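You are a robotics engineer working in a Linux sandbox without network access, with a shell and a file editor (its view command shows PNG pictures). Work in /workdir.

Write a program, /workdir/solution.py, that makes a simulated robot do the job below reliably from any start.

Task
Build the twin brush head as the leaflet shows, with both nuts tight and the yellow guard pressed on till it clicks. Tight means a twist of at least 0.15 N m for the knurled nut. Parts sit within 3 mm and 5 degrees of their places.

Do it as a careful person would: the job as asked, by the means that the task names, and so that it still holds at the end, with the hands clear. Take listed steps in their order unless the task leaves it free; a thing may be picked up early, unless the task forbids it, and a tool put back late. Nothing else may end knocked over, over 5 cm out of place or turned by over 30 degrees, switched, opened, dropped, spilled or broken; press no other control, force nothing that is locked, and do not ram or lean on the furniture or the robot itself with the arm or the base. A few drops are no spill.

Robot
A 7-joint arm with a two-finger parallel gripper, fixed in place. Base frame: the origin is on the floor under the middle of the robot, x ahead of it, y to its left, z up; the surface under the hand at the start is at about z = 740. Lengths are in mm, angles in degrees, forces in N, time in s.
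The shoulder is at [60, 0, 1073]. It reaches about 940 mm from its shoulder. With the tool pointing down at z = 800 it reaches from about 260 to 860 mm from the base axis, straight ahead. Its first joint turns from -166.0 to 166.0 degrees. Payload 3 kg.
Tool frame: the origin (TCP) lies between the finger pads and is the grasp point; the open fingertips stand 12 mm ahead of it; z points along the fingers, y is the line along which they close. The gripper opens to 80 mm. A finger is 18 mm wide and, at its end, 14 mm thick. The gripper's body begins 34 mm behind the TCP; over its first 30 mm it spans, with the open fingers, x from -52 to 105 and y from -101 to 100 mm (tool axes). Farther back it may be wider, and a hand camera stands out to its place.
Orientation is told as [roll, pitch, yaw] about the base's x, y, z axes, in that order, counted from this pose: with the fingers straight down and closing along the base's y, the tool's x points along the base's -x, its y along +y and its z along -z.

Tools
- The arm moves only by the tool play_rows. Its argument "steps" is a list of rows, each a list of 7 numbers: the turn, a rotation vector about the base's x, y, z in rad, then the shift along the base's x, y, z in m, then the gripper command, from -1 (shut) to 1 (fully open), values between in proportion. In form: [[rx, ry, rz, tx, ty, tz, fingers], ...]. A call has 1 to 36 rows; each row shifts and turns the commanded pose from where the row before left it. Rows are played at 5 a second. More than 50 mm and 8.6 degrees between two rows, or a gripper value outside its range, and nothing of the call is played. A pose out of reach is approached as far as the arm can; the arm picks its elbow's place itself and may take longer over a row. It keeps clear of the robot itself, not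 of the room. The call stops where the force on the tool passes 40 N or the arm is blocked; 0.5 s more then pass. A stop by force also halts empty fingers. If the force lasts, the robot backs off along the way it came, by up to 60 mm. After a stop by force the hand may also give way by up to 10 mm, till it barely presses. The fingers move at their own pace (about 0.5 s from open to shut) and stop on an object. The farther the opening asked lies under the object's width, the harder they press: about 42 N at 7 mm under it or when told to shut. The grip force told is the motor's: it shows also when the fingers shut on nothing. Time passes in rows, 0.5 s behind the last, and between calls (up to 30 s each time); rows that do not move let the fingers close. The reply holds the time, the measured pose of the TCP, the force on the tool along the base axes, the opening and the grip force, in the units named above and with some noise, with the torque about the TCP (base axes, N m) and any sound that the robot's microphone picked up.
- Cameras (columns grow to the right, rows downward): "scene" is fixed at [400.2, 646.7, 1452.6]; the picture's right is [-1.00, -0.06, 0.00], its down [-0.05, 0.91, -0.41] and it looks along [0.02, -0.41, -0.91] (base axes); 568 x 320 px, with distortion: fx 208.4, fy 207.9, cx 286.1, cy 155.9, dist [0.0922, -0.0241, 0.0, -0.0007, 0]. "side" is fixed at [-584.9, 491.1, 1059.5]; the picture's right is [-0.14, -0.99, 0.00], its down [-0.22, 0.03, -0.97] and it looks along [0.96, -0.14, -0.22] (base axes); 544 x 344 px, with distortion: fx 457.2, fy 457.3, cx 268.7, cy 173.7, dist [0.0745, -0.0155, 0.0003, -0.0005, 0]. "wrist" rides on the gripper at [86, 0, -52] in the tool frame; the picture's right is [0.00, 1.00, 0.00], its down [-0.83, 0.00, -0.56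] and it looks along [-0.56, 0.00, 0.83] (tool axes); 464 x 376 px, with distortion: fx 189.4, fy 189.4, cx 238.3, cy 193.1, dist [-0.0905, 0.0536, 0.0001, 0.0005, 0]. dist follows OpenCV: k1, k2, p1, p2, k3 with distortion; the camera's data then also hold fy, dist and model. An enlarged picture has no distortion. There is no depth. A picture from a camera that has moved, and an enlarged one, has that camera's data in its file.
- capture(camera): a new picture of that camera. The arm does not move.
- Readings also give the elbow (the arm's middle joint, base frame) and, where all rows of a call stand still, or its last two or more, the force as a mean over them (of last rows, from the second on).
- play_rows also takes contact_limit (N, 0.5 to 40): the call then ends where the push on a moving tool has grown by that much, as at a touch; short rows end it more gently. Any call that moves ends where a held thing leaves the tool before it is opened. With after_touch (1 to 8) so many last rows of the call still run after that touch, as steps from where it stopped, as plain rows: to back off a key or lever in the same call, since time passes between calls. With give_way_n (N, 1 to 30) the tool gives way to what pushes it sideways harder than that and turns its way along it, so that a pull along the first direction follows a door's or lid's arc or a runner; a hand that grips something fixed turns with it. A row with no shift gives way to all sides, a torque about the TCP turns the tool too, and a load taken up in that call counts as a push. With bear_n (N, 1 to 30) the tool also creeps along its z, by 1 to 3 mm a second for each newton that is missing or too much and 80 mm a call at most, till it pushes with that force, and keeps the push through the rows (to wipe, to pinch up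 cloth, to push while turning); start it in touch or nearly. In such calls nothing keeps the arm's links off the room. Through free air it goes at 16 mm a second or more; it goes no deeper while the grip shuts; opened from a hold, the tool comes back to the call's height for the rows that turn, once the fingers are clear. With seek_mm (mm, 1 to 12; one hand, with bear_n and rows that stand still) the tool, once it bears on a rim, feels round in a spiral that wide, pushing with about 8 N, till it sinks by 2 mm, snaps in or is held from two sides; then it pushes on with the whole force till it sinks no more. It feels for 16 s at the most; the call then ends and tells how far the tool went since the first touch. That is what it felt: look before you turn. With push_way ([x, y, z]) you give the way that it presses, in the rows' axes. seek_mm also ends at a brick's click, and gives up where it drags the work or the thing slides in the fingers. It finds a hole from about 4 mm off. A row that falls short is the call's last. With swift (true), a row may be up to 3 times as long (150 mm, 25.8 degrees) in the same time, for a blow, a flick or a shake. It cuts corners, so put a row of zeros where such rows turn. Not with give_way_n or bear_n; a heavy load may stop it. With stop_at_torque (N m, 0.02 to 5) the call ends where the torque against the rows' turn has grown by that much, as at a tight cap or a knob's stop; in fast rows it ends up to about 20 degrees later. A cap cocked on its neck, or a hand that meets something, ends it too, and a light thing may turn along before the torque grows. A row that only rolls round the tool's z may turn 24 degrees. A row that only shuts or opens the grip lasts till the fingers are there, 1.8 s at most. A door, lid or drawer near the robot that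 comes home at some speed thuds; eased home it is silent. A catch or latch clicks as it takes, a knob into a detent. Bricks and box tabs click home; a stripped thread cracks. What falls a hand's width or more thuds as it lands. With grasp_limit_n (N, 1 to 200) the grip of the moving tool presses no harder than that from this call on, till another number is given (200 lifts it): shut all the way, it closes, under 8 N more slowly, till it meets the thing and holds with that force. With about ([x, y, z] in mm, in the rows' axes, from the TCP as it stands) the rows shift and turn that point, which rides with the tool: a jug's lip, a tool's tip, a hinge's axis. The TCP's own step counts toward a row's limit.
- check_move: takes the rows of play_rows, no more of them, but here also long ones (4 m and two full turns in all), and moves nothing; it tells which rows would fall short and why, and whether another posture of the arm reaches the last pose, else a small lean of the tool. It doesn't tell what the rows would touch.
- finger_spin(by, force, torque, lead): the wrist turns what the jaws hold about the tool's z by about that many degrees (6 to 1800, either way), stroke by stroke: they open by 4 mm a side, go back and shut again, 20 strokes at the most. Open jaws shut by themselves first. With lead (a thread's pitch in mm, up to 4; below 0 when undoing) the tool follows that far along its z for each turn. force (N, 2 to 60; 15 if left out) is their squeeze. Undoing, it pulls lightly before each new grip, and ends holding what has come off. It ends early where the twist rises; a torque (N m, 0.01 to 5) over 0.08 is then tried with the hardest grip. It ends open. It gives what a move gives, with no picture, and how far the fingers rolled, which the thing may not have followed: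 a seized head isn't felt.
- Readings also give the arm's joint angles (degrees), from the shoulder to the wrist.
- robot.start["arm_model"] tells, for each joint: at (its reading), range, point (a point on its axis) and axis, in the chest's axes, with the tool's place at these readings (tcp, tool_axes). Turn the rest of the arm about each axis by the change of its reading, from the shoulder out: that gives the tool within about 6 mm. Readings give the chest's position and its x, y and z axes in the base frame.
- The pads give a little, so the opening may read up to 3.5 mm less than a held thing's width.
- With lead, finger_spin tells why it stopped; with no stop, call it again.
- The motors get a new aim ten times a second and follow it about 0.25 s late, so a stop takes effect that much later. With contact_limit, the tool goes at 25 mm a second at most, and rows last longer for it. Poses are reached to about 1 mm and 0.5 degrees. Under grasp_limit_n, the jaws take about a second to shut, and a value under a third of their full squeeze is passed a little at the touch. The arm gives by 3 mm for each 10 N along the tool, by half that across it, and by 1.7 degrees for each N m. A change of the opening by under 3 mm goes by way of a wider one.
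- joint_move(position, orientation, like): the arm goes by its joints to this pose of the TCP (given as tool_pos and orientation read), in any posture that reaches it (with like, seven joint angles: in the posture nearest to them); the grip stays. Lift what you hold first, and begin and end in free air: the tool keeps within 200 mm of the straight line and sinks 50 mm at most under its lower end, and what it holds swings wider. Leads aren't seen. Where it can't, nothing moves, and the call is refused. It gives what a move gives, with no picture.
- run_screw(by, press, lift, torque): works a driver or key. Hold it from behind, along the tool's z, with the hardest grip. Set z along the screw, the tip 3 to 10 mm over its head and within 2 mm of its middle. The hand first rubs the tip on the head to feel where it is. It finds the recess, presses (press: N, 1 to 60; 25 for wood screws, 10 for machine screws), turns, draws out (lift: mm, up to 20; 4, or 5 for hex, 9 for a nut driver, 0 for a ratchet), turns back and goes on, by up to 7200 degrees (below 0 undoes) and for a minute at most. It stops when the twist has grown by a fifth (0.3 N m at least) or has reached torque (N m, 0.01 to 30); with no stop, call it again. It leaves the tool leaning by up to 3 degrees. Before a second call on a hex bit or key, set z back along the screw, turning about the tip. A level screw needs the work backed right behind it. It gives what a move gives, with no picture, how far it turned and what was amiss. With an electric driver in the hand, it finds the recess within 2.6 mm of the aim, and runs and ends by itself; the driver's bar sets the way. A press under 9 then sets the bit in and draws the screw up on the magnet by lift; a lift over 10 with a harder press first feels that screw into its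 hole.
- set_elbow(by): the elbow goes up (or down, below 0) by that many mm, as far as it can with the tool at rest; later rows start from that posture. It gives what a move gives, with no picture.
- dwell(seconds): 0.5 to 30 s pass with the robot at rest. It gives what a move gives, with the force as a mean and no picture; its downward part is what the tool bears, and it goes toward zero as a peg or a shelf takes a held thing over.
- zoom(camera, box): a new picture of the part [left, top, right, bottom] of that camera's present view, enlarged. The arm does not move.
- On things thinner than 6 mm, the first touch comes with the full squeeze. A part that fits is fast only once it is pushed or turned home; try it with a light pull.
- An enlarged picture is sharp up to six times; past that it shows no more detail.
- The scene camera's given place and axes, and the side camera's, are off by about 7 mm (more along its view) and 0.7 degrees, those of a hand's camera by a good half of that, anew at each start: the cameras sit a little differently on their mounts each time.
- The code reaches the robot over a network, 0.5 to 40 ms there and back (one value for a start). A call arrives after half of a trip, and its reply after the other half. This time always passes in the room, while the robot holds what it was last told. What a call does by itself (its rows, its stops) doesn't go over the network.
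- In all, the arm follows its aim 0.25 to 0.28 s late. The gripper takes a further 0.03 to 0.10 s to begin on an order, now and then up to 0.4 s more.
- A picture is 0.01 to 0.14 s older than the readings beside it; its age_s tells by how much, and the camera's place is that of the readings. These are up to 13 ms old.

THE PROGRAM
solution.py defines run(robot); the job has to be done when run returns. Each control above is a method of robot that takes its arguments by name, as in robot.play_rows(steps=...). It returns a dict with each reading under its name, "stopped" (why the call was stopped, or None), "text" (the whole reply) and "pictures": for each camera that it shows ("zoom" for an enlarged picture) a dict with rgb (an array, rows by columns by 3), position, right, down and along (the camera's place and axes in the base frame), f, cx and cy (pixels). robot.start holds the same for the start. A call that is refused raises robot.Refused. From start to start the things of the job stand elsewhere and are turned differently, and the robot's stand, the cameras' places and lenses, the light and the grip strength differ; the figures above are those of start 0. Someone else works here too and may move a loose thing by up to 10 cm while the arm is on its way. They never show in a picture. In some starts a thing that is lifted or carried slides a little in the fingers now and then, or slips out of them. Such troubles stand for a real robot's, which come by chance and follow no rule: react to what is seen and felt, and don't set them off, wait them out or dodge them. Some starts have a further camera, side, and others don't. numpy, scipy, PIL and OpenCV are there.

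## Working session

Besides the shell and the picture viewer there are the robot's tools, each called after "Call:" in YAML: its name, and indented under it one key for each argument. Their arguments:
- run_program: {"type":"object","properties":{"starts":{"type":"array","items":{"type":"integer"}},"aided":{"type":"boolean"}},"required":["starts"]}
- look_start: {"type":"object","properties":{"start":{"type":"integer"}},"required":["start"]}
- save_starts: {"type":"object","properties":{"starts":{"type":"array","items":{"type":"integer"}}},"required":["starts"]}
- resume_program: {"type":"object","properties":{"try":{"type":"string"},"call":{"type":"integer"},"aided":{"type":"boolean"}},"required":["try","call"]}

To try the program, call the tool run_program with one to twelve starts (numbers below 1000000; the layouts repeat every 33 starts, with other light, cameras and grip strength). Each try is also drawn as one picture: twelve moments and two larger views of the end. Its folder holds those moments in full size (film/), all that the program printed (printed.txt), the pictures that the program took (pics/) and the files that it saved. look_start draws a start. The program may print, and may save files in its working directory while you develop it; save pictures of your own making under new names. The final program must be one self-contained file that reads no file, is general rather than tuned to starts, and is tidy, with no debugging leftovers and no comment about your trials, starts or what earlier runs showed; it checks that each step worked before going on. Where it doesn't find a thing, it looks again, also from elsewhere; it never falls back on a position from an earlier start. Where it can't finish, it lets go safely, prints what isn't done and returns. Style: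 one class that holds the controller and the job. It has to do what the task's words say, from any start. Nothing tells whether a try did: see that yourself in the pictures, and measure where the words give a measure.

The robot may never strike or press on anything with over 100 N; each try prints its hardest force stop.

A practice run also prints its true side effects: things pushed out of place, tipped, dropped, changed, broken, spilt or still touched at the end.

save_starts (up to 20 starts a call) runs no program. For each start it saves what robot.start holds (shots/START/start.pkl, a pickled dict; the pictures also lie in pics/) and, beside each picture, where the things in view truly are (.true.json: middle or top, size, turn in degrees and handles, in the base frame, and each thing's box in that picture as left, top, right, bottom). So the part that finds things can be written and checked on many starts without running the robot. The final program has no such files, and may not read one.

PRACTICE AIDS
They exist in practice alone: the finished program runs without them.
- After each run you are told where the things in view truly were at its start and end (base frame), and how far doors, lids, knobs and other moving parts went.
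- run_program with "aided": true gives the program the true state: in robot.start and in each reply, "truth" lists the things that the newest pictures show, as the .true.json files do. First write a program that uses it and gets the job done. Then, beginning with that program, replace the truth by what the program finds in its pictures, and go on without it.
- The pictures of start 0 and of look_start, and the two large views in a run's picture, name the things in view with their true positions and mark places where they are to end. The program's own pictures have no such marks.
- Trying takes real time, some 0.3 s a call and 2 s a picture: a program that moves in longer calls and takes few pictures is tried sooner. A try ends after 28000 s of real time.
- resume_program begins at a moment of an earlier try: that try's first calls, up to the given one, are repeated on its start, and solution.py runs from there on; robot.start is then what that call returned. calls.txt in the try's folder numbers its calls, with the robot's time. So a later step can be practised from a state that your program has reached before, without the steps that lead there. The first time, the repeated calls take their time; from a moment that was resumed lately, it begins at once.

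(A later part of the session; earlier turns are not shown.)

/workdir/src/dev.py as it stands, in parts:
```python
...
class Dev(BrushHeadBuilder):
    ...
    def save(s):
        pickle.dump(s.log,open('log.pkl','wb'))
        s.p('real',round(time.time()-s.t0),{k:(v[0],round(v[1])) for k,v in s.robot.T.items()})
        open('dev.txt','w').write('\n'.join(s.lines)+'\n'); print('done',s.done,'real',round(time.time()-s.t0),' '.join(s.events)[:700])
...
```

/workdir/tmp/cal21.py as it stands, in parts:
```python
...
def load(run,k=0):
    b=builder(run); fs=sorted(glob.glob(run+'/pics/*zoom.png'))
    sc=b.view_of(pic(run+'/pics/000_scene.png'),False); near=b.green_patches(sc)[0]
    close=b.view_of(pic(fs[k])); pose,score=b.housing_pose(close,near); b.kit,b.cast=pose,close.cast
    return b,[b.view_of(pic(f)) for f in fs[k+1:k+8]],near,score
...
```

Call:
run_program:
  starts: [26,27,28,29,30,31,32,101,213,347,488,619]

```text
start 26: the program ran to its end; ended at 983 s after 442 calls; force stops 0; side effects: none; picture: runs/034_start26/film.png
truly, at the start (base frame, mm): steel wire wheel middle [634.0, 492.0, 747.0], turned 65.0 degrees; spacer collar middle [433.0, 256.0, 747.0], turned 32.0 degrees; steel wire wheel middle [385.0, 548.0, 747.0], turned 172.0 degrees; spacer collar middle [717.0, 429.0, 747.0], turned 153.0 degrees; brass wire wheel middle [190.0, 527.0, 747.0], turned 2.0 degrees; spacer collar middle [849.0, 334.0, 747.0], turned -18.0 degrees; brass wire wheel middle [462.0, 686.0, 747.0], turned -105.0 degrees; spacer collar middle [386.0, 424.0, 747.0], turned 141.0 degrees; red nylon wheel middle [330.0, 364.0, 747.0], turned 44.0 degrees; spacer collar middle [787.0, 79.0, 747.0], turned 127.0 degrees; red nylon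 wheel middle [527.0, 561.0, 747.0], turned 1.0 degrees; spacer collar middle [408.0, 318.0, 747.0], turned -174.0 degrees; guide roller middle [592.0, 47.0, 760.0], turned 65.0 degrees; guide roller middle [481.0, 286.0, 760.0], turned -67.0 degrees; knurled nut middle [662.0, 89.0, 750.0], turned 6.0 degrees; knurled nut middle [717.0, 120.0, 750.0], turned 178.0 degrees
truly, at the end (base frame, mm): steel wire wheel middle [542.0, 385.0, 790.0], turned -165.0 degrees; spacer collar middle [576.0, 350.0, 818.0], turned 137.0 degrees; steel wire wheel middle [576.0, 350.0, 804.0], turned -165.0 degrees; spacer collar middle [542.0, 385.0, 804.0], turned -166.0 degrees; brass wire wheel middle [576.0, 350.0, 832.0], turned 15.0 degrees; spacer collar middle [541.0, 385.0, 860.0], turned -105.0 degrees; brass wire wheel middle [542.0, 385.0, 818.0], turned -45.0 degrees; spacer collar middle [542.0, 385.0, 832.0], turned -165.0 degrees; red nylon wheel middle [576.0, 350.0, 860.0], turned 76.0 degrees; spacer collar middle [576.0, 350.0, 846.0], turned 135.0 degrees; red nylon wheel middle [542.0, 385.0, 846.0], turned 75.0 degrees; spacer collar middle [576.0, 350.0, 790.0], turned -45.0 degrees; guide roller middle [534.0, 319.0, 800.0], turned 59.0 degrees; guide roller middle [510.0, 343.0, 800.0], turned -87.0 degrees; knurled nut middle [576.0, 350.0, 878.0], turned 86.0 degrees; knurled nut middle [541.0, 385.0, 878.0], turned -101.0 degrees

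start 27: the program ran to its end; ended at 1188 s after 531 calls; force stops 0; side effects: none; picture: runs/034_start27/film.png
truly, at the start (base frame, mm): steel wire wheel middle [41.0, 653.0, 747.0], turned -75.0 degrees; spacer collar middle [480.0, 323.0, 747.0], turned -157.0 degrees; steel wire wheel middle [199.0, 513.0, 747.0], turned 73.0 degrees; spacer collar middle [290.0, 381.0, 747.0], turned 160.0 degrees; brass wire wheel middle [287.0, 816.0, 747.0], turned -18.0 degrees; spacer collar middle [490.0, 619.0, 747.0], turned -177.0 degrees; brass wire wheel middle [425.0, 727.0, 747.0], turned 23.0 degrees; spacer collar middle [647.0, 512.0, 747.0], turned 68.0 degrees; red nylon wheel middle [231.0, 727.0, 747.0], turned -14.0 degrees; spacer collar middle [290.0, 461.0, 747.0], turned -156.0 degrees; red nylon wheel middle [248.0, 605.0, 747.0], turned 17.0 degrees; spacer collar middle [618.0, 411.0, 747.0], turned -101.0 degrees; guide roller middle [671.0, 328.0, 760.0], turned -127.0 degrees; guide roller middle [557.0, 523.0, 760.0], turned -76.0 degrees; knurled nut middle [506.0, 275.0, 750.0], turned -150.0 degrees; knurled nut middle [753.0, 406.0, 750.0], turned 71.0 degrees
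truly, at the end (base frame, mm): steel wire wheel middle [399.0, 527.0, 804.0], turned -45.0 degrees; spacer collar middle [365.0, 562.0, 832.0], turned -105.0 degrees; steel wire wheel middle [365.0, 562.0, 790.0], turned 74.0 degrees; spacer collar middle [399.0, 527.0, 818.0], turned -106.0 degrees; brass wire wheel middle [399.0, 527.0, 832.0], turned -165.0 degrees; spacer collar middle [365.0, 562.0, 804.0], turned 75.0 degrees; brass wire wheel middle [365.0, 562.0, 818.0], turned -105.0 degrees; spacer collar middle [399.0, 527.0, 846.0], turned 135.0 degrees; red nylon wheel middle [399.0, 527.0, 860.0], turned 15.0 degrees; spacer collar middle [399.0, 527.0, 790.0], turned -44.0 degrees; red nylon wheel middle [365.0, 562.0, 846.0], turned 135.0 degrees; spacer collar middle [365.0, 562.0, 860.0], turned -45.0 degrees; guide roller middle [357.0, 495.0, 800.0], turned -156.0 degrees; guide roller middle [333.0, 520.0, 800.0], turned 152.0 degrees; knurled nut middle [365.0, 562.0, 878.0], turned -92.0 degrees; knurled nut middle [399.0, 527.0, 878.0], turned 0.0 degrees

start 28: the program ran to its end; ended at 1034 s after 479 calls; force stops 0; side effects: none; picture: runs/034_start28/film.png
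truly, at the start (base frame, mm): steel wire wheel middle [767.0, -240.0, 747.0], turned 83.0 degrees; spacer collar middle [624.0, -463.0, 747.0], turned -104.0 degrees; steel wire wheel middle [411.0, -281.0, 747.0], turned -94.0 degrees; spacer collar middle [355.0, -394.0, 747.0], turned -49.0 degrees; brass wire wheel middle [584.0, -156.0, 747.0], turned -119.0 degrees; spacer collar middle [350.0, -541.0, 747.0], turned 58.0 degrees; brass wire wheel middle [504.0, -210.0, 747.0], turned 16.0 degrees; spacer collar middle [390.0, -616.0, 747.0], turned 72.0 degrees; red nylon wheel middle [619.0, -51.0, 747.0], turned 6.0 degrees; spacer collar middle [252.0, -704.0, 747.0], turned -109.0 degrees; red nylon wheel middle [597.0, -262.0, 747.0], turned 52.0 degrees; spacer collar middle [438.0, -591.0, 747.0], turned -171.0 degrees; guide roller middle [249.0, -496.0, 760.0], turned -113.0 degrees; guide roller middle [98.0, -547.0, 760.0], turned -98.0 degrees; knurled nut middle [429.0, -509.0, 750.0], turned 157.0 degrees; knurled nut middle [329.0, -490.0, 750.0], turned 162.0 degrees
truly, at the end (base frame, mm): steel wire wheel middle [492.0, -434.0, 804.0], turned 105.0 degrees; spacer collar middle [492.0, -434.0, 790.0], turned 104.0 degrees; steel wire wheel middle [526.0, -400.0, 790.0], turned -15.0 degrees; spacer collar middle [527.0, -400.0, 804.0], turned -14.0 degrees; brass wire wheel middle [492.0, -435.0, 832.0], turned -75.0 degrees; spacer collar middle [526.0, -400.0, 832.0], turned 165.0 degrees; brass wire wheel middle [526.0, -400.0, 818.0], turned 45.0 degrees; spacer collar middle [492.0, -435.0, 846.0], turned 165.0 degrees; red nylon wheel middle [491.0, -435.0, 860.0], turned -15.0 degrees; spacer collar middle [526.0, -400.0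, 860.0], turned -136.0 degrees; red nylon wheel middle [526.0, -400.0, 846.0], turned 105.0 degrees; spacer collar middle [492.0, -435.0, 818.0], turned -135.0 degrees; guide roller middle [484.0, -369.0, 800.0], turned -92.0 degrees; guide roller middle [460.0, -392.0, 800.0], turned -102.0 degrees; knurled nut middle [526.0, -400.0, 878.0], turned 151.0 degrees; knurled nut middle [492.0, -435.0, 878.0], turned -143.0 degrees

start 29: the program ran to its end; ended at 1184 s after 528 calls; force stops 0; side effects: none; picture: runs/034_start29/film.png
truly, at the start (base frame, mm): steel wire wheel middle [249.0, 322.0, 747.0], turned -109.0 degrees; spacer collar middle [448.0, 290.0, 747.0], turned 136.0 degrees; steel wire wheel middle [184.0, 445.0, 747.0], turned 17.0 degrees; spacer collar middle [353.0, 316.0, 747.0], turned 86.0 degrees; brass wire wheel middle [261.0, 585.0, 747.0], turned 107.0 degrees; spacer collar middle [546.0, 475.0, 747.0], turned -89.0 degrees; brass wire wheel middle [349.0, 762.0, 747.0], turned -154.0 degrees; spacer collar middle [546.0, 252.0, 747.0], turned -90.0 degrees; red nylon wheel middle [86.0, 571.0, 747.0], turned 49.0 degrees; spacer collar middle [677.0, 417.0, 747.0], turned 29.0 degrees; red nylon wheel middle [460.0, 554.0, 747.0], turned 151.0 degrees; spacer collar middle [270.0, 407.0, 747.0], turned 23.0 degrees; guide roller middle [601.0, 151.0, 760.0], turned 58.0 degrees; guide roller middle [626.0, 85.0, 760.0], turned 48.0 degrees; knurled nut middle [384.0, 216.0, 750.0], turned 105.0 degrees; knurled nut middle [437.0, 111.0, 750.0], turned 65.0 degrees
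truly, at the end (base frame, mm): steel wire wheel middle [400.0, 456.0, 790.0], turned -105.0 degrees; spacer collar middle [400.0, 456.0, 832.0], turned -165.0 degrees; steel wire wheel middle [435.0, 421.0, 804.0], turned 15.0 degrees; spacer collar middle [400.0, 456.0, 804.0], turned 135.0 degrees; brass wire wheel middle [400.0, 456.0, 818.0], turned 135.0 degrees; spacer collar middle [434.0, 421.0, 790.0], turned -165.0 degrees; brass wire wheel middle [435.0, 421.0, 832.0], turned -105.0 degrees; spacer collar middle [435.0, 421.0, 846.0], turned 14.0 degrees; red nylon wheel middle [435.0, 421.0, 860.0], turned 74.0 degrees; spacer collar middle [400.0, 456.0, 860.0], turned 75.0 degrees; red nylon wheel middle [400.0, 456.0, 846.0], turned 75.0 degrees; spacer collar middle [435.0, 421.0, 818.0], turned 135.0 degrees; guide roller middle [368.0, 414.0, 800.0], turned 42.0 degrees; guide roller middle [393.0, 390.0, 800.0], turned 101.0 degrees; knurled nut middle [400.0, 456.0, 878.0], turned 161.0 degrees; knurled nut middle [435.0, 421.0, 878.0], turned 149.0 degrees

start 30: the program ran to its end; ended at 1613 s after 739 calls; force stops 0; side effects: none; picture: runs/034_start30/film.png
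truly, at the start (base frame, mm): steel wire wheel middle [604.0, -163.0, 747.0], turned -111.0 degrees; spacer collar middle [482.0, -373.0, 747.0], turned -77.0 degrees; steel wire wheel middle [809.0, -92.0, 747.0], turned 105.0 degrees; spacer collar middle [701.0, -496.0, 747.0], turned 133.0 degrees; brass wire wheel middle [816.0, -295.0, 747.0], turned -58.0 degrees; spacer collar middle [511.0, -418.0, 747.0], turned 142.0 degrees; brass wire wheel middle [661.0, -97.0, 747.0], turned -148.0 degrees; spacer collar middle [777.0, -177.0, 747.0], turned -153.0 degrees; red nylon wheel middle [525.0, -271.0, 747.0], turned -44.0 degrees; spacer collar middle [730.0, -407.0, 747.0], turned -86.0 degrees; red nylon wheel middle [879.0, -229.0, 747.0], turned 154.0 degrees; spacer collar middle [498.0, -208.0, 747.0], turned -96.0 degrees; guide roller middle [411.0, -412.0, 760.0], turned 86.0 degrees; guide roller middle [461.0, -436.0, 760.0], turned 72.0 degrees; knurled nut middle [551.0, -511.0, 750.0], turned -146.0 degrees; knurled nut middle [478.0, -644.0, 750.0], turned -117.0 degrees
truly, at the end (base frame, mm): steel wire wheel middle [667.0, -329.0, 790.0], turned -135.0 degrees; spacer collar middle [633.0, -364.0, 818.0], turned 105.0 degrees; steel wire wheel middle [633.0, -364.0, 804.0], turned 105.0 degrees; spacer collar middle [668.0, -330.0, 860.0], turned 165.0 degrees; brass wire wheel middle [633.0, -363.0, 832.0], turned -135.0 degrees; spacer collar middle [667.0, -329.0, 804.0], turned -135.0 degrees; brass wire wheel middle [668.0, -330.0, 818.0], turned -135.0 degrees; spacer collar middle [633.0, -364.0, 846.0], turned -135.0 degrees; red nylon wheel middle [668.0, -329.0, 846.0], turned -16.0 degrees; spacer collar middle [633.0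, -364.0, 790.0], turned 161.0 degrees; red nylon wheel middle [633.0, -364.0, 860.0], turned -16.0 degrees; spacer collar middle [668.0, -329.0, 832.0], turned -15.0 degrees; guide roller middle [602.0, -322.0, 800.0], turned 45.0 degrees; guide roller middle [625.0, -298.0, 800.0], turned 29.0 degrees; knurled nut middle [668.0, -329.0, 878.0], turned -132.0 degrees; knurled nut middle [633.0, -364.0, 878.0], turned -109.0 degrees

start 31: the program ran to its end; ended at 1097 s after 484 calls; force stops 0; side effects: none; picture: runs/034_start31/film.png
truly, at the start (base frame, mm): steel wire wheel middle [767.0, -245.0, 747.0], turned -120.0 degrees; spacer collar middle [235.0, -321.0, 747.0], turned 7.0 degrees; steel wire wheel middle [864.0, -127.0, 747.0], turned -61.0 degrees; spacer collar middle [498.0, -92.0, 747.0], turned 162.0 degrees; brass wire wheel middle [697.0, 111.0, 747.0], turned -3.0 degrees; spacer collar middle [460.0, -508.0, 747.0], turned 42.0 degrees; brass wire wheel middle [852.0, 52.0, 747.0], turned 57.0 degrees; spacer collar middle [640.0, -86.0, 747.0], turned 178.0 degrees; red nylon wheel middle [606.0, 39.0, 747.0], turned -21.0 degrees; spacer collar middle [529.0, -510.0, 747.0], turned 18.0 degrees; red nylon wheel middle [786.0, -81.0, 747.0], turned 42.0 degrees; spacer collar middle [422.0, -379.0, 747.0], turned -24.0 degrees; guide roller middle [402.0, -487.0, 760.0], turned 127.0 degrees; guide roller middle [637.0, -319.0, 760.0], turned -6.0 degrees; knurled nut middle [498.0, 1.0, 750.0], turned -18.0 degrees; knurled nut middle [530.0, -320.0, 750.0], turned -176.0 degrees
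truly, at the end (base frame, mm): steel wire wheel middle [597.0, -188.0, 790.0], turned -15.0 degrees; spacer collar middle [597.0, -188.0, 860.0], turned 44.0 degrees; steel wire wheel middle [562.0, -223.0, 804.0], turned -75.0 degrees; spacer collar middle [597.0, -188.0, 804.0], turned -136.0 degrees; brass wire wheel middle [597.0, -188.0, 818.0], turned -15.0 degrees; spacer collar middle [562.0, -223.0, 846.0], turned -15.0 degrees; brass wire wheel middle [562.0, -223.0, 832.0], turned 45.0 degrees; spacer collar middle [562.0, -223.0, 790.0], turned -15.0 degrees; red nylon wheel middle [562.0, -223.0, 860.0], turned -16.0 degrees; spacer collar middle [597.0, -188.0, 832.0], turned 45.0 degrees; red nylon wheel middle [597.0, -188.0, 846.0], turned 45.0 degrees; spacer collar middle [563.0, -223.0, 818.0], turned 165.0 degrees; guide roller middle [531.0, -181.0, 800.0], turned 91.0 degrees; guide roller middle [555.0, -156.0, 800.0], turned -147.0 degrees; knurled nut middle [562.0, -223.0, 878.0], turned -14.0 degrees; knurled nut middle [597.0, -188.0, 878.0], turned 164.0 degrees

start 32: the program ran to its end; ended at 1302 s after 612 calls; force stops 0; side effects: none; picture: runs/034_start32/film.png
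truly, at the start (base frame, mm): steel wire wheel middle [674.0, 229.0, 747.0], turned 62.0 degrees; spacer collar middle [492.0, -61.0, 747.0], turned -26.0 degrees; steel wire wheel middle [515.0, 248.0, 747.0], turned 151.0 degrees; spacer collar middle [513.0, -269.0, 747.0], turned -34.0 degrees; brass wire wheel middle [698.0, 323.0, 747.0], turned -114.0 degrees; spacer collar middle [410.0, 0.0, 747.0], turned -85.0 degrees; brass wire wheel middle [752.0, 95.0, 747.0], turned -176.0 degrees; spacer collar middle [701.0, 7.0, 747.0], turned 48.0 degrees; red nylon wheel middle [407.0, 272.0, 747.0], turned -78.0 degrees; spacer collar middle [590.0, -248.0, 747.0], turned 178.0 degrees; red nylon wheel middle [555.0, 160.0, 747.0], turned 83.0 degrees; spacer collar middle [677.0, -134.0, 747.0], turned 79.0 degrees; guide roller middle [763.0, -109.0, 760.0], turned 14.0 degrees; guide roller middle [555.0, -359.0, 760.0], turned -147.0 degrees; knurled nut middle [655.0, -291.0, 750.0], turned 137.0 degrees; knurled nut middle [465.0, -348.0, 750.0], turned -86.0 degrees
truly, at the end (base frame, mm): steel wire wheel middle [605.0, 40.0, 790.0], turned 90.0 degrees; spacer collar middle [605.0, 39.0, 804.0], turned 150.0 degrees; steel wire wheel middle [605.0, -9.0, 804.0], turned 150.0 degrees; spacer collar middle [605.0, 39.0, 860.0], turned -90.0 degrees; brass wire wheel middle [605.0, -10.0, 832.0], turned -91.0 degrees; spacer collar middle [605.0, 39.0, 832.0], turned -30.0 degrees; brass wire wheel middle [605.0, 39.0, 818.0], turned -30.0 degrees; red nylon wheel middle [605.0, -10.0, 860.0], turned -90.0 degrees; spacer collar middle [605.0, -10.0, 846.0], turned -150.0 degrees; red nylon wheel middle [605.0, 39.0, 846.0], turned -150.0 degrees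; spacer collar middle [605.0, -9.0, 818.0], turned 90.0 degrees; guide roller middle [553.0, 32.0, 800.0], turned -25.0 degrees; guide roller middle [553.0, -2.0, 800.0], turned -146.0 degrees; knurled nut middle [605.0, 39.0, 878.0], turned -151.0 degrees; knurled nut middle [605.0, -10.0, 878.0], turned 0.0 degrees; yellow guard middle [639.0, 15.0, 828.0], turned -90.0 degrees

start 101: the program ran to its end; ended at 1240 s after 588 calls; force stops 0; side effects: none; picture: runs/034_start101/film.png
truly, at the start (base frame, mm): steel wire wheel middle [74.0, 516.0, 747.0], turned -40.0 degrees; spacer collar middle [641.0, 416.0, 747.0], turned 10.0 degrees; steel wire wheel middle [447.0, 594.0, 747.0], turned -72.0 degrees; spacer collar middle [208.0, 418.0, 747.0], turned -87.0 degrees; brass wire wheel middle [182.0, 495.0, 747.0], turned -163.0 degrees; spacer collar middle [580.0, 220.0, 747.0], turned 139.0 degrees; brass wire wheel middle [233.0, 737.0, 747.0], turned 11.0 degrees; spacer collar middle [533.0, 113.0, 747.0], turned 22.0 degrees; red nylon wheel middle [102.0, 743.0, 747.0], turned 124.0 degrees; spacer collar middle [345.0, 274.0, 747.0], turned -20.0 degrees; red nylon wheel middle [190.0, 635.0, 747.0], turned -160.0 degrees; spacer collar middle [299.0, 353.0, 747.0], turned 106.0 degrees; guide roller middle [575.0, 479.0, 760.0], turned -126.0 degrees; guide roller middle [359.0, 190.0, 760.0], turned -92.0 degrees; knurled nut middle [697.0, 393.0, 750.0], turned -179.0 degrees; knurled nut middle [501.0, 161.0, 750.0], turned 27.0 degrees
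truly, at the end (base frame, mm): steel wire wheel middle [364.0, 492.0, 804.0], turned -46.0 degrees; spacer collar middle [329.0, 527.0, 832.0], turned -45.0 degrees; steel wire wheel middle [329.0, 526.0, 790.0], turned -105.0 degrees; spacer collar middle [364.0, 492.0, 790.0], turned -46.0 degrees; brass wire wheel middle [329.0, 526.0, 818.0], turned -165.0 degrees; spacer collar middle [364.0, 492.0, 846.0], turned -105.0 degrees; brass wire wheel middle [364.0, 492.0, 832.0], turned 15.0 degrees; spacer collar middle [330.0, 526.0, 860.0], turned 75.0 degrees; red nylon wheel middle [364.0, 491.0, 860.0], turned 134.0 degrees; spacer collar middle [329.0, 527.0, 804.0], turned 73.0 degrees; red nylon wheel middle [329.0, 527.0, 846.0], turned -165.0 degrees; spacer collar middle [364.0, 492.0, 818.0], turned 75.0 degrees; guide roller middle [298.0, 485.0, 800.0], turned -95.0 degrees; guide roller middle [322.0, 460.0, 800.0], turned -126.0 degrees; knurled nut middle [329.0, 526.0, 878.0], turned -121.0 degrees; knurled nut middle [364.0, 492.0, 878.0], turned 97.0 degrees

start 213: the program ran to its end; ended at 1059 s after 461 calls; force stops 0; side effects: none; picture: runs/034_start213/film.png
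truly, at the start (base frame, mm): steel wire wheel middle [561.0, 481.0, 747.0], turned -144.0 degrees; spacer collar middle [287.0, 299.0, 747.0], turned -44.0 degrees; steel wire wheel middle [265.0, 539.0, 747.0], turned 144.0 degrees; spacer collar middle [349.0, 279.0, 747.0], turned 105.0 degrees; brass wire wheel middle [214.0, 674.0, 747.0], turned 133.0 degrees; spacer collar middle [456.0, 308.0, 747.0], turned 61.0 degrees; brass wire wheel middle [254.0, 759.0, 747.0], turned 131.0 degrees; spacer collar middle [566.0, 153.0, 747.0], turned 143.0 degrees; red nylon wheel middle [155.0, 552.0, 747.0], turned 139.0 degrees; spacer collar middle [492.0, 175.0, 747.0], turned 148.0 degrees; red nylon wheel middle [368.0, 642.0, 747.0], turned -4.0 degrees; spacer collar middle [528.0, 205.0, 747.0], turned -79.0 degrees; guide roller middle [577.0, 53.0, 760.0], turned 90.0 degrees; guide roller middle [748.0, 219.0, 760.0], turned 61.0 degrees; knurled nut middle [715.0, 376.0, 750.0], turned -57.0 degrees; knurled nut middle [635.0, 87.0, 750.0], turned 81.0 degrees
truly, at the end (base frame, mm): steel wire wheel middle [400.0, 456.0, 790.0], turned -165.0 degrees; spacer collar middle [435.0, 421.0, 818.0], turned 15.0 degrees; steel wire wheel middle [434.0, 421.0, 804.0], turned -165.0 degrees; spacer collar middle [400.0, 456.0, 804.0], turned 135.0 degrees; brass wire wheel middle [400.0, 455.0, 818.0], turned -165.0 degrees; spacer collar middle [434.0, 421.0, 790.0], turned 75.0 degrees; brass wire wheel middle [435.0, 421.0, 832.0], turned -165.0 degrees; spacer collar middle [400.0, 455.0, 860.0], turned -105.0 degrees; red nylon wheel middle [435.0, 421.0, 860.0], turned 135.0 degrees; spacer collar middle [435.0, 421.0, 846.0], turned -165.0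 degrees; red nylon wheel middle [400.0, 455.0, 846.0], turned 15.0 degrees; spacer collar middle [400.0, 456.0, 832.0], turned 15.0 degrees; guide roller middle [393.0, 390.0, 800.0], turned 83.0 degrees; guide roller middle [368.0, 413.0, 800.0], turned 34.0 degrees; knurled nut middle [400.0, 456.0, 878.0], turned 176.0 degrees; knurled nut middle [435.0, 421.0, 878.0], turned -139.0 degrees

start 347: the program ran to its end; ended at 1288 s after 606 calls; force stops 0; side effects: none; picture: runs/034_start347/film.png
truly, at the start (base frame, mm): steel wire wheel middle [232.0, 582.0, 747.0], turned 7.0 degrees; spacer collar middle [534.0, 366.0, 747.0], turned -116.0 degrees; steel wire wheel middle [396.0, 709.0, 747.0], turned 128.0 degrees; spacer collar middle [312.0, 370.0, 747.0], turned -118.0 degrees; brass wire wheel middle [144.0, 686.0, 747.0], turned -59.0 degrees; spacer collar middle [700.0, 403.0, 747.0], turned -1.0 degrees; brass wire wheel middle [213.0, 830.0, 747.0], turned -94.0 degrees; spacer collar middle [291.0, 676.0, 747.0], turned 128.0 degrees; red nylon wheel middle [67.0, 626.0, 747.0], turned -35.0 degrees; spacer collar middle [596.0, 411.0, 747.0], turned 95.0 degrees; red nylon wheel middle [337.0, 766.0, 747.0], turned -33.0 degrees; spacer collar middle [628.0, 311.0, 747.0], turned 178.0 degrees; guide roller middle [506.0, 220.0, 760.0], turned -74.0 degrees; guide roller middle [621.0, 151.0, 760.0], turned -173.0 degrees; knurled nut middle [551.0, 565.0, 750.0], turned 147.0 degrees; knurled nut middle [692.0, 324.0, 750.0], turned 156.0 degrees
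truly, at the end (base frame, mm): steel wire wheel middle [400.0, 526.0, 790.0], turned -105.0 degrees; spacer collar middle [400.0, 526.0, 804.0], turned -45.0 degrees; steel wire wheel middle [434.0, 492.0, 804.0], turned -165.0 degrees; spacer collar middle [434.0, 492.0, 790.0], turned -45.0 degrees; brass wire wheel middle [435.0, 492.0, 832.0], turned -45.0 degrees; spacer collar middle [400.0, 526.0, 860.0], turned 75.0 degrees; brass wire wheel middle [400.0, 527.0, 818.0], turned 75.0 degrees; spacer collar middle [400.0, 527.0, 832.0], turned 135.0 degrees; red nylon wheel middle [435.0, 492.0, 860.0], turned -41.0 degrees; spacer collar middle [434.0, 492.0, 818.0], turned 135.0 degrees; red nylon wheel middle [400.0, 526.0, 846.0], turned -45.0 degrees; spacer collar middle [435.0, 491.0, 846.0], turned -105.0 degrees; guide roller middle [369.0, 484.0, 800.0], turned -100.0 degrees; guide roller middle [392.0, 460.0, 800.0], turned -127.0 degrees; knurled nut middle [400.0, 526.0, 878.0], turned -164.0 degrees; knurled nut middle [435.0, 492.0, 878.0], turned -136.0 degrees

start 488: the program ran to its end; ended at 1118 s after 624 calls; force stops 0; side effects: none; picture: runs/034_start488/film.png
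truly, at the start (base frame, mm): steel wire wheel middle [634.0, 492.0, 747.0], turned 65.0 degrees; spacer collar middle [433.0, 256.0, 747.0], turned 32.0 degrees; steel wire wheel middle [385.0, 548.0, 747.0], turned 172.0 degrees; spacer collar middle [717.0, 429.0, 747.0], turned 153.0 degrees; brass wire wheel middle [190.0, 527.0, 747.0], turned 2.0 degrees; spacer collar middle [849.0, 334.0, 747.0], turned -18.0 degrees; brass wire wheel middle [462.0, 686.0, 747.0], turned -105.0 degrees; spacer collar middle [386.0, 424.0, 747.0], turned 141.0 degrees; red nylon wheel middle [330.0, 364.0, 747.0], turned 44.0 degrees; spacer collar middle [787.0, 79.0, 747.0], turned 127.0 degrees; red nylon wheel middle [527.0, 561.0, 747.0], turned 1.0 degrees; spacer collar middle [408.0, 318.0, 747.0], turned -174.0 degrees; guide roller middle [592.0, 47.0, 760.0], turned 65.0 degrees; guide roller middle [481.0, 286.0, 760.0], turned -67.0 degrees; knurled nut middle [662.0, 89.0, 750.0], turned 6.0 degrees; knurled nut middle [717.0, 120.0, 750.0], turned 178.0 degrees
truly, at the end (base frame, mm): steel wire wheel middle [541.0, 385.0, 790.0], turned 15.0 degrees; spacer collar middle [576.0, 350.0, 818.0], turned 136.0 degrees; steel wire wheel middle [576.0, 350.0, 804.0], turned -165.0 degrees; spacer collar middle [541.0, 385.0, 804.0], turned -165.0 degrees; brass wire wheel middle [576.0, 350.0, 832.0], turned 15.0 degrees; spacer collar middle [922.0, 284.0, 747.0], turned 2.0 degrees; brass wire wheel middle [541.0, 385.0, 818.0], turned -45.0 degrees; spacer collar middle [541.0, 385.0, 832.0], turned -167.0 degrees; red nylon wheel middle [330.0, 364.0, 747.0], turned 44.0 degrees; spacer collar middle [576.0, 350.0, 846.0], turned 135.0 degrees; red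 nylon wheel middle [542.0, 385.0, 846.0], turned 75.0 degrees; spacer collar middle [576.0, 350.0, 790.0], turned -45.0 degrees; guide roller middle [592.0, 47.0, 760.0], turned 65.0 degrees; guide roller middle [481.0, 286.0, 760.0], turned -67.0 degrees; knurled nut middle [662.0, 89.0, 750.0], turned 6.0 degrees; knurled nut middle [717.0, 120.0, 750.0], turned 178.0 degrees
Stopped: the collar of layer 6 on the left could not be fitted. Not done: the collar of layer 6 on the left, the red wheel of layer 6 on the right, the left nut, the right nut, the left roller, the right roller, the guard.

start 619: the program ran to its end; ended at 1418 s after 661 calls; force stops 0; side effects: none; picture: runs/034_start619/film.png
truly, at the start (base frame, mm): steel wire wheel middle [398.0, 584.0, 747.0], turned -58.0 degrees; spacer collar middle [253.0, 242.0, 747.0], turned -37.0 degrees; steel wire wheel middle [89.0, 496.0, 747.0], turned 164.0 degrees; spacer collar middle [772.0, 304.0, 747.0], turned -15.0 degrees; brass wire wheel middle [66.0, 617.0, 747.0], turned 68.0 degrees; spacer collar middle [577.0, 310.0, 747.0], turned 112.0 degrees; brass wire wheel middle [261.0, 709.0, 747.0], turned 44.0 degrees; spacer collar middle [548.0, 222.0, 747.0], turned 64.0 degrees; red nylon wheel middle [201.0, 371.0, 747.0], turned 162.0 degrees; spacer collar middle [444.0, 235.0, 747.0], turned -33.0 degrees; red nylon wheel middle [206.0, 538.0, 747.0], turned -123.0 degrees; spacer collar middle [607.0, 255.0, 747.0], turned 32.0 degrees; guide roller middle [459.0, 108.0, 760.0], turned 158.0 degrees; guide roller middle [657.0, 216.0, 760.0], turned -179.0 degrees; knurled nut middle [545.0, 442.0, 750.0], turned -61.0 degrees; knurled nut middle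 [322.0, 244.0, 750.0], turned 14.0 degrees
truly, at the end (base frame, mm): steel wire wheel middle [329.0, 456.0, 790.0], turned -45.0 degrees; spacer collar middle [364.0, 421.0, 790.0], turned -46.0 degrees; steel wire wheel middle [364.0, 421.0, 804.0], turned -165.0 degrees; spacer collar middle [330.0, 455.0, 860.0], turned 75.0 degrees; brass wire wheel middle [364.0, 421.0, 832.0], turned 75.0 degrees; spacer collar middle [364.0, 421.0, 818.0], turned 75.0 degrees; brass wire wheel middle [329.0, 456.0, 818.0], turned 75.0 degrees; spacer collar middle [330.0, 456.0, 832.0], turned 135.0 degrees; red nylon wheel middle [330.0, 456.0, 846.0], turned -105.0 degrees; spacer collar middle [329.0, 456.0, 804.0], turned -45.0 degrees; red nylon wheel middle [364.0, 421.0, 860.0], turned 75.0 degrees; spacer collar middle [364.0, 421.0, 846.0], turned -165.0 degrees; guide roller middle [298.0, 414.0, 800.0], turned 142.0 degrees; guide roller middle [322.0, 390.0, 800.0], turned -128.0 degrees; knurled nut middle [364.0, 421.0, 878.0], turned 66.0 degrees; knurled nut middle [329.0, 456.0, 878.0], turned 92.0 degrees
```

```bash
cd /workdir; ls runs/034_start488 | head; wc -l runs/034_start488/calls.txt; cut -c1-220 runs/034_start488/calls.txt | sed -n 1,90p
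```

```text
calls.txt
film
film.png
pics
printed.txt
solution.py
624 runs/034_start488/calls.txt
1 1.8 s play_rows
2 1.8 s zoom
3 5.8 s play_rows
4 5.8 s zoom
5 9.2 s play_rows
6 9.2 s zoom
7 12.1 s play_rows
8 12.2 s zoom
9 15.5 s play_rows
10 15.5 s zoom
11 18.9 s play_rows
12 18.9 s zoom
13 22.0 s play_rows
14 22.1 s zoom
15 25.2 s play_rows
16 25.2 s zoom
17 31.3 s play_rows
18 31.3 s zoom
19 33.8 s play_rows
20 33.8 s zoom
21 36.4 s play_rows
22 36.4 s zoom
23 38.9 s play_rows
24 39.0 s zoom
25 41.3 s play_rows
26 41.3 s zoom
27 43.2 s play_rows
28 43.2 s zoom
29 45.4 s play_rows
30 45.4 s zoom
31 47.8 s play_rows
32 47.8 s zoom
33 50.1 s play_rows
34 50.1 s zoom
35 52.5 s play_rows
36 52.5 s zoom
37 54.0 s play_rows
38 54.0 s zoom
39 56.0 s play_rows
40 56.0 s zoom
41 58.0 s play_rows
42 58.0 s zoom
43 59.9 s play_rows
44 59.9 s zoom
45 62.1 s play_rows
46 62.1 s zoom
47 86.1 s play_rows
48 87.6 s play_rows
49 95.4 s play_rows
50 97.7 s play_rows
51 98.8 s play_rows
52 99.9 s play_rows
53 102.4 s play_rows
54 107.6 s play_rows
55 107.6 s zoom
56 110.1 s play_rows
57 110.1 s zoom
58 112.7 s play_rows
59 112.7 s zoom
60 115.2 s play_rows
61 115.2 s zoom
62 117.5 s play_rows
63 117.6 s zoom
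64 119.5 s play_rows
65 119.5 s zoom
66 121.7 s play_rows
67 121.7 s zoom
68 124.0 s play_rows
69 124.0 s zoom
70 126.3 s play_rows
71 126.4 s zoom
72 128.9 s play_rows
73 128.9 s zoom
74 130.4 s play_rows
75 130.5 s zoom
76 132.4 s play_rows
77 132.4 s zoom
78 134.3 s play_rows
79 134.4 s zoom
80 136.3 s play_rows
81 136.3 s zoom
82 138.5 s play_rows
83 138.5 s zoom
84 157.8 s play_rows
85 157.8 s zoom
86 161.3 s play_rows
87 161.3 s zoom
88 164.9 s play_rows
89 164.9 s zoom
90 168.5 s play_rows
```

View /workdir/runs/034_start488/film.png

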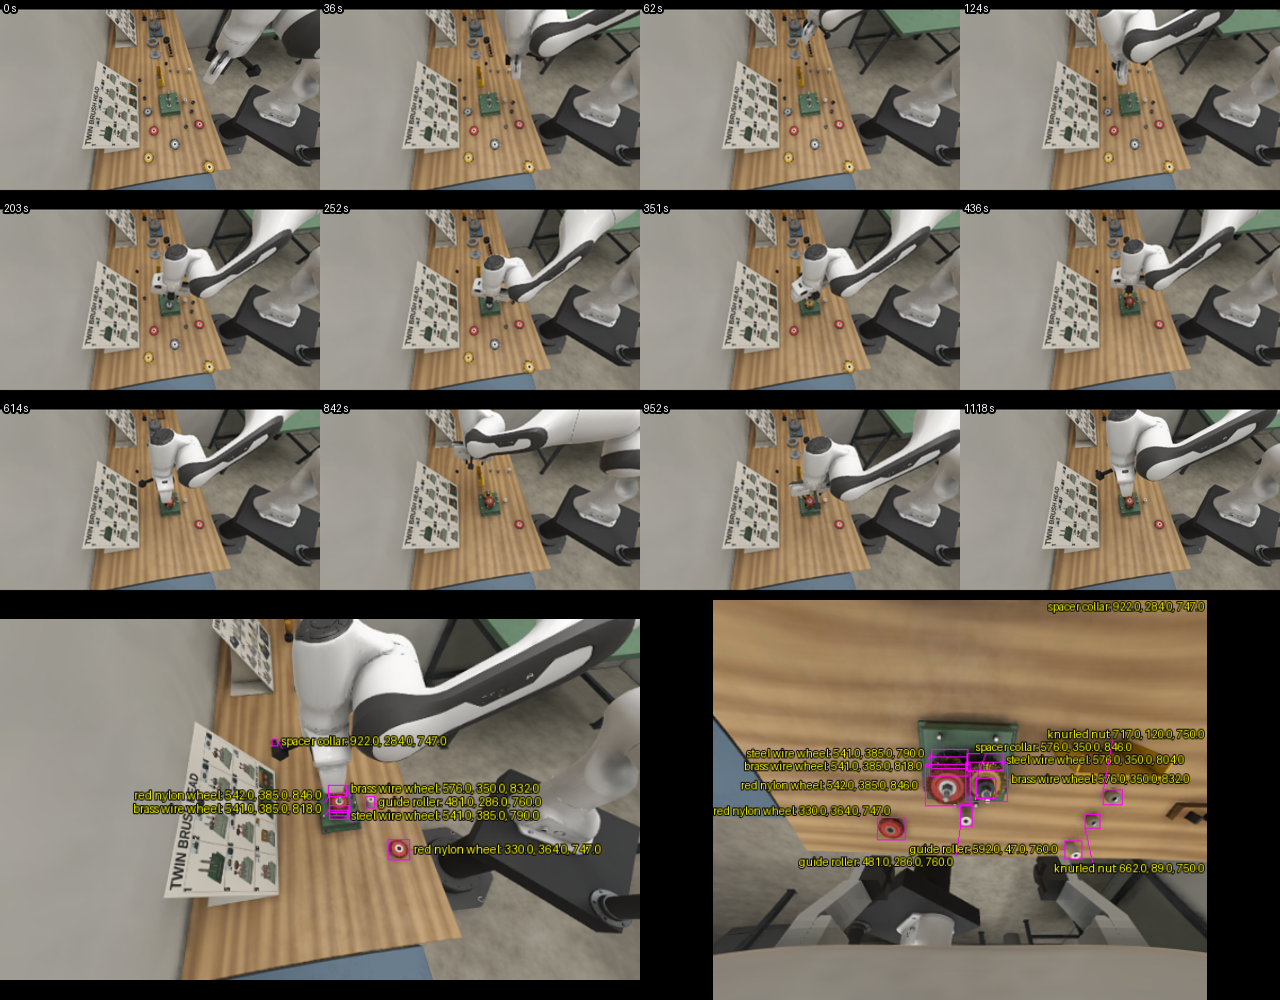

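```bash
cd /workdir && ls runs/034_start488/pics | head -120 | tr '\n' ' '; echo; cat runs/034_start488/pics/$(ls runs/034_start488/pics | grep json | sed -n 10p); echo; cat src/dev.py | head -60; cat tmp/full.py; cat mk.sh
```

```text
000_scene.json 000_scene.png 000_side.json 000_side.png 000_wrist.json 000_wrist.png 002_zoom.json 002_zoom.png 005_zoom.json 005_zoom.png 007_zoom.json 007_zoom.png 010_zoom.json 010_zoom.png 012_zoom.json 012_zoom.png 015_zoom.json 015_zoom.png 017_zoom.json 017_zoom.png 020_zoom.json 020_zoom.png 023_zoom.json 023_zoom.png 025_zoom.json 025_zoom.png 028_zoom.json 028_zoom.png 030_zoom.json 030_zoom.png 032_zoom.json 032_zoom.png 035_zoom.json 035_zoom.png 037_zoom.json 037_zoom.png 039_zoom.json 039_zoom.png 042_zoom.json 042_zoom.png 044_zoom.json 044_zoom.png 046_zoom.json 046_zoom.png 049_zoom.json 049_zoom.png 051_zoom.json 051_zoom.png 053_zoom.json 053_zoom.png 056_zoom.json 056_zoom.png 068_zoom.json 068_zoom.png 071_zoom.json 071_zoom.png 073_zoom.json 073_zoom.png 075_zoom.json 075_zoom.png 078_zoom.json 078_zoom.png 080_zoom.json 080_zoom.png 082_zoom.json 082_zoom.png 085_zoom.json 085_zoom.png 087_zoom.json 087_zoom.png 089_zoom.json 089_zoom.png 091_zoom.json 091_zoom.png 094_zoom.json 094_zoom.png 096_zoom.json 096_zoom.png 098_zoom.json 098_zoom.png 100_zoom.json 100_zoom.png 103_zoom.json 103_zoom.png 105_zoom.json 105_zoom.png 107_zoom.json 107_zoom.png 110_zoom.json 110_zoom.png 112_zoom.json 112_zoom.png 116_zoom.json 116_zoom.png 124_zoom.json 124_zoom.png 132_zoom.json 132_zoom.png 134_zoom.json 134_zoom.png 137_zoom.json 137_zoom.png 145_zoom.json 145_zoom.png 153_zoom.json 153_zoom.png 155_zoom.json 155_zoom.png 158_zoom.json 158_zoom.png 166_zoom.json 166_zoom.png 174_zoom.json 174_zoom.png 176_zoom.json 176_zoom.png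 179_zoom.json 179_zoom.png 187_zoom.json 187_zoom.png 
{"position": [653.0, 377.1, 950.2], "right": [0.1147, -0.9934, -0.0041], "down": [-0.5503, -0.067, 0.8322], "along": [-0.827, -0.0932, -0.5543], "f": 404.0, "cx": 216.0, "cy": 315.4, "age_s": 0.075}


import pickle, time, os
def fmt(x):
    if isinstance(x,np.ndarray): return str(np.round(x,1).tolist())
    if isinstance(x,float): return f'{x:.2f}'
    return str(x)
class Timed:
    def __init__(s,r): s._r=r; s.T={}
    def __getattr__(s,k):
        f=getattr(s._r,k)
        if k in('start','Refused'): return f
        def g(*a,**kw):
            t=time.time(); r=f(*a,**kw); e=s.T.setdefault(k,[0,0]); e[0]+=1; e[1]+=time.time()-t; return r
        return g
class Dev(BrushHeadBuilder):
    def __init__(s, robot):
        s.log=[]; s.tag=''; s.last_pic=None; s.lines=[]; s.events=[]; s.t0=time.time(); s.done=0
        super().__init__(Timed(robot))
    def p(s,*a): s.lines.append(' '.join(map(str,a)))
    def ev(s,t): s.events.append(f'{t}@{s.reading["time"]:.0f}'); s.p('##',t)
    def view_of(s, picture, on_hand=True):
        s.last_pic=picture
        return super().view_of(picture,on_hand)
    def enlarged(s,*a,**k):
        v=super().enlarged(*a,**k)
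        s.log.append(dict(pic=s.last_pic,tag=s.tag,reading={k:v for k,v in s.reading.items() if k not in('pictures','text','arm_model')},kit=s.kit,err=s.mount_error.copy(),cast=s.cast,bench_z=s.bench_z))
        return v
    def show(s,tag=''):
        l=s.reading
        s.p(tag,'t',l['time'],'kit',fmt(s.in_kit(s.pos)) if s.kit is not None else fmt(s.pos),'o',l['orientation'],'F',l['force'],'gap',l['finger_gap'],l['grip_force'],('STOP '+l['stopped'][:75].replace('stopped in row','r').replace('the force on the tool','F')[:60]) if l['stopped'] else '')
    def save(s):
        pickle.dump(s.log,open('log.pkl','wb'))
        s.p('real',round(time.time()-s.t0),{k:(v[0],round(v[1])) for k,v in s.robot.T.items()})
        open('dev.txt','w').write('\n'.join(s.lines)+'\n'); print('done',s.done,'real',round(time.time()-s.t0),' '.join(s.events)[:700])
    def play(s,rows,**o):
        r=super().play(rows,**o)
        if not r: s.show('   stop')
        if not r and 'as much as' not in s.reading['stopped'] and 'torque' not in s.reading['stopped']: s.ev('STOP:'+s.reading['stopped'].split(':')[-1][:30])
        if 'heard' in s.reading: s.ev('heard:'+str(s.reading['heard']))
        return r
    def survey(s):
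        tag=s.tag; s.tag='survey'; n=len(s.log); r=super().survey(); s.tag=tag
        if n>12: s.ev('survey')
        s.p(f'survey#{n}',' '.join(f'{p.kind[:2]}{getattr(p,"score",9):.2f}' for p in s.stock),'missing',s.missing(),'spots',[fmt(s.in_kit(x)[:2]) for x in r[:8]],len(r))
        s.log[-1]['state']=s.state()
        return r
    def state(s):
        import copy
        return copy.deepcopy({k:getattr(s,k) for k in('stock','fitted','clutter','litter','room','awkward','tried','leaflet','misses','held')})
    def examine(s,spot):
        tag=s.tag; s.tag='examine'; n=len(s.log); st=s.state(); s.fits=[]; t=time.process_time(); r=super().examine(spot); s.tag=tag
        if len(s.log)>n: s.log[n].update(spot=spot,state=st,views=len(s.log)-n)
        s.p(f'examine#{n}',fmt(s.in_kit(spot)[:2]),'r',round(s.radius(spot)),s.fits,'cpu',round(time.process_time()-t,1),'->',None if r is None else (r.kind,fmt(s.in_kit(r.middle)),'up',np.round(r.axes[:,2]@s.turn('z',s.kit[2]),2).tolist()))
        s.ev('ex:'+('-' if r is None else r.kind[:3]))
        return r
    def fit_stray(s,views,kind,voxels,taken):
        r=super().fit_stray(views,kind,voxels,taken); s.fits.append(f'{kind[:3]}{r.score:.2f}'); return r
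    def plan_rescue(s,stray):
        r=super().plan_rescue(stray)
def run(robot):
    b=Dev(robot)
    try: b.build()
    finally: b.save()
cd /workdir; cat src/[a-y]_*.py src/dev.py $1 > solution.py; python3 -m py_compile solution.py
```

```bash
cd /workdir && cat > tmp/far.py <<'E'
import json,glob,numpy as np,cv2
from PIL import Image
ims=[]
for f in sorted(glob.glob('runs/034_start488/pics/*_zoom.json'))[:60]:
    d=json.load(open(f)); im=np.array(Image.open(f[:-4]+'png').convert('RGB'))
    A=np.array([d['right'],d['down'],d['along']]); out=[]
    for P in ([849,334,750],[922,284,750]):
        l=A@(np.array(P)-d['position']); out.append((d['cx']+d['f']*l[0]/l[2],d['cy']+d['f']*l[1]/l[2],l[2]))
    if all(o[2]>0 and 10<o[0]<im.shape[1]-10 and 10<o[1]<im.shape[0]-10 for o in out):
        im=im.copy()
        for o,c in zip(out,((0,255,0),(255,0,255))): cv2.circle(im,(int(o[0]),int(o[1])),int(22*d['f']/o[2]),c,1)
        cv2.putText(im,f[-13:-10],(5,25),0,0.8,(255,255,0),2)
        ims.append(cv2.resize(im,(420,380)))
print(len(ims)); ims=ims[:9]
while len(ims)%3: ims.append(np.zeros_like(ims[0]))
Image.fromarray(np.vstack([np.hstack(ims[i:i+3]) for i in range(0,len(ims),3)])).save('tmp/far.png')
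E
python3 tmp/far.py
```

```text
8
```

View /workdir/tmp/far.png

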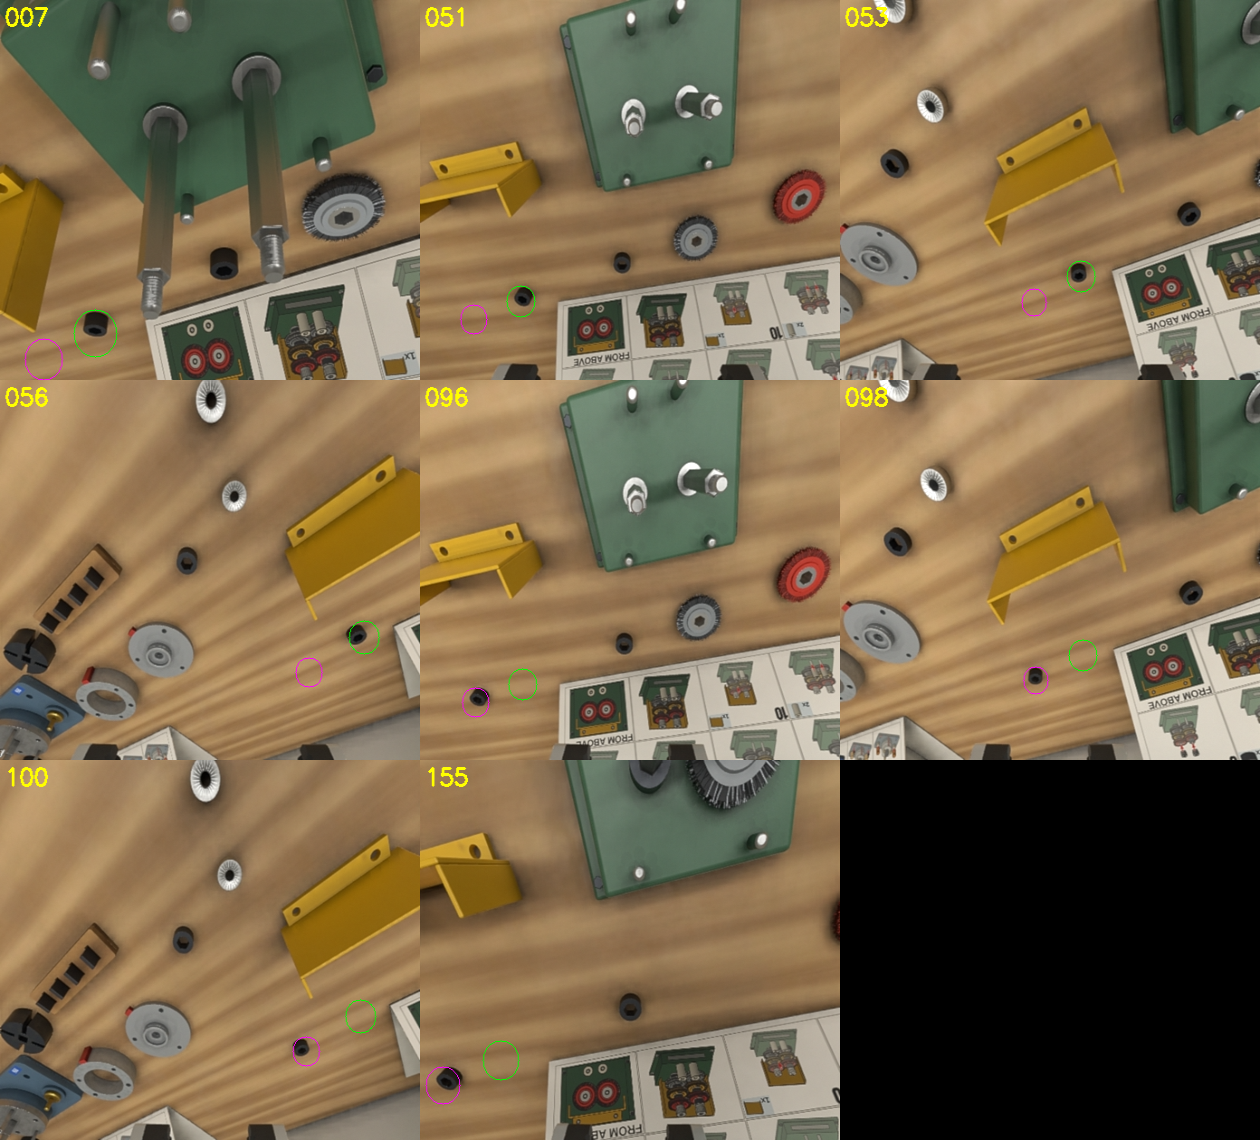

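```bash
cd /workdir && tail -12 runs/034_start26/calls.txt; grep -h -o -i "snap\|click\|thud\|crack\|stop[a-z]*" runs/034_start*/calls.txt | sort | uniq -c; cat runs/034_start*/printed.txt; ls runs/034_start26/film
cat > tmp/ends.py <<'E'
import sys,glob,numpy as np,cv2
from PIL import Image
run=sys.argv[1]; ims=[]
for d in sorted(glob.glob(f'runs/{run}_start*'),key=lambda d:int(d.split('start')[1])):
    f=sorted(glob.glob(d+'/pics/*_zoom.png'))[-1]
    im=cv2.resize(np.array(Image.open(f).convert('RGB')),(400,300),interpolation=cv2.INTER_AREA)
    cv2.putText(im,d.split('start')[1],(5,25),0,0.8,(255,0,255),2); ims.append(im)
while len(ims)%3: ims.append(np.zeros_like(ims[0]))
Image.fromarray(np.vstack([np.hstack(ims[i:i+3]) for i in range(0,len(ims),3)])).save('tmp/ends.png')
E
python3 tmp/ends.py 034
```

```text
431 967.7 s play_rows
432 969.6 s play_rows
433 969.7 s zoom
434 971.5 s play_rows
435 972.4 s play_rows
436 974.3 s play_rows
437 976.6 s play_rows
438 978.4 s play_rows
439 979.7 s play_rows
440 981.0 s play_rows
441 981.1 s zoom
442 982.6 s play_rows
Stopped: the collar of layer 6 on the left could not be fitted. Not done: the collar of layer 6 on the left, the red wheel of layer 6 on the right, the left nut, the right nut, the left roller, the right roller, the guard.
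00_0s.png
01_25s.png
02_57s.png
03_101s.png
04_137s.png
05_176s.png
06_234s.png
07_290s.png
08_363s.png
09_451s.png
10_763s.png
11_983s.png
```

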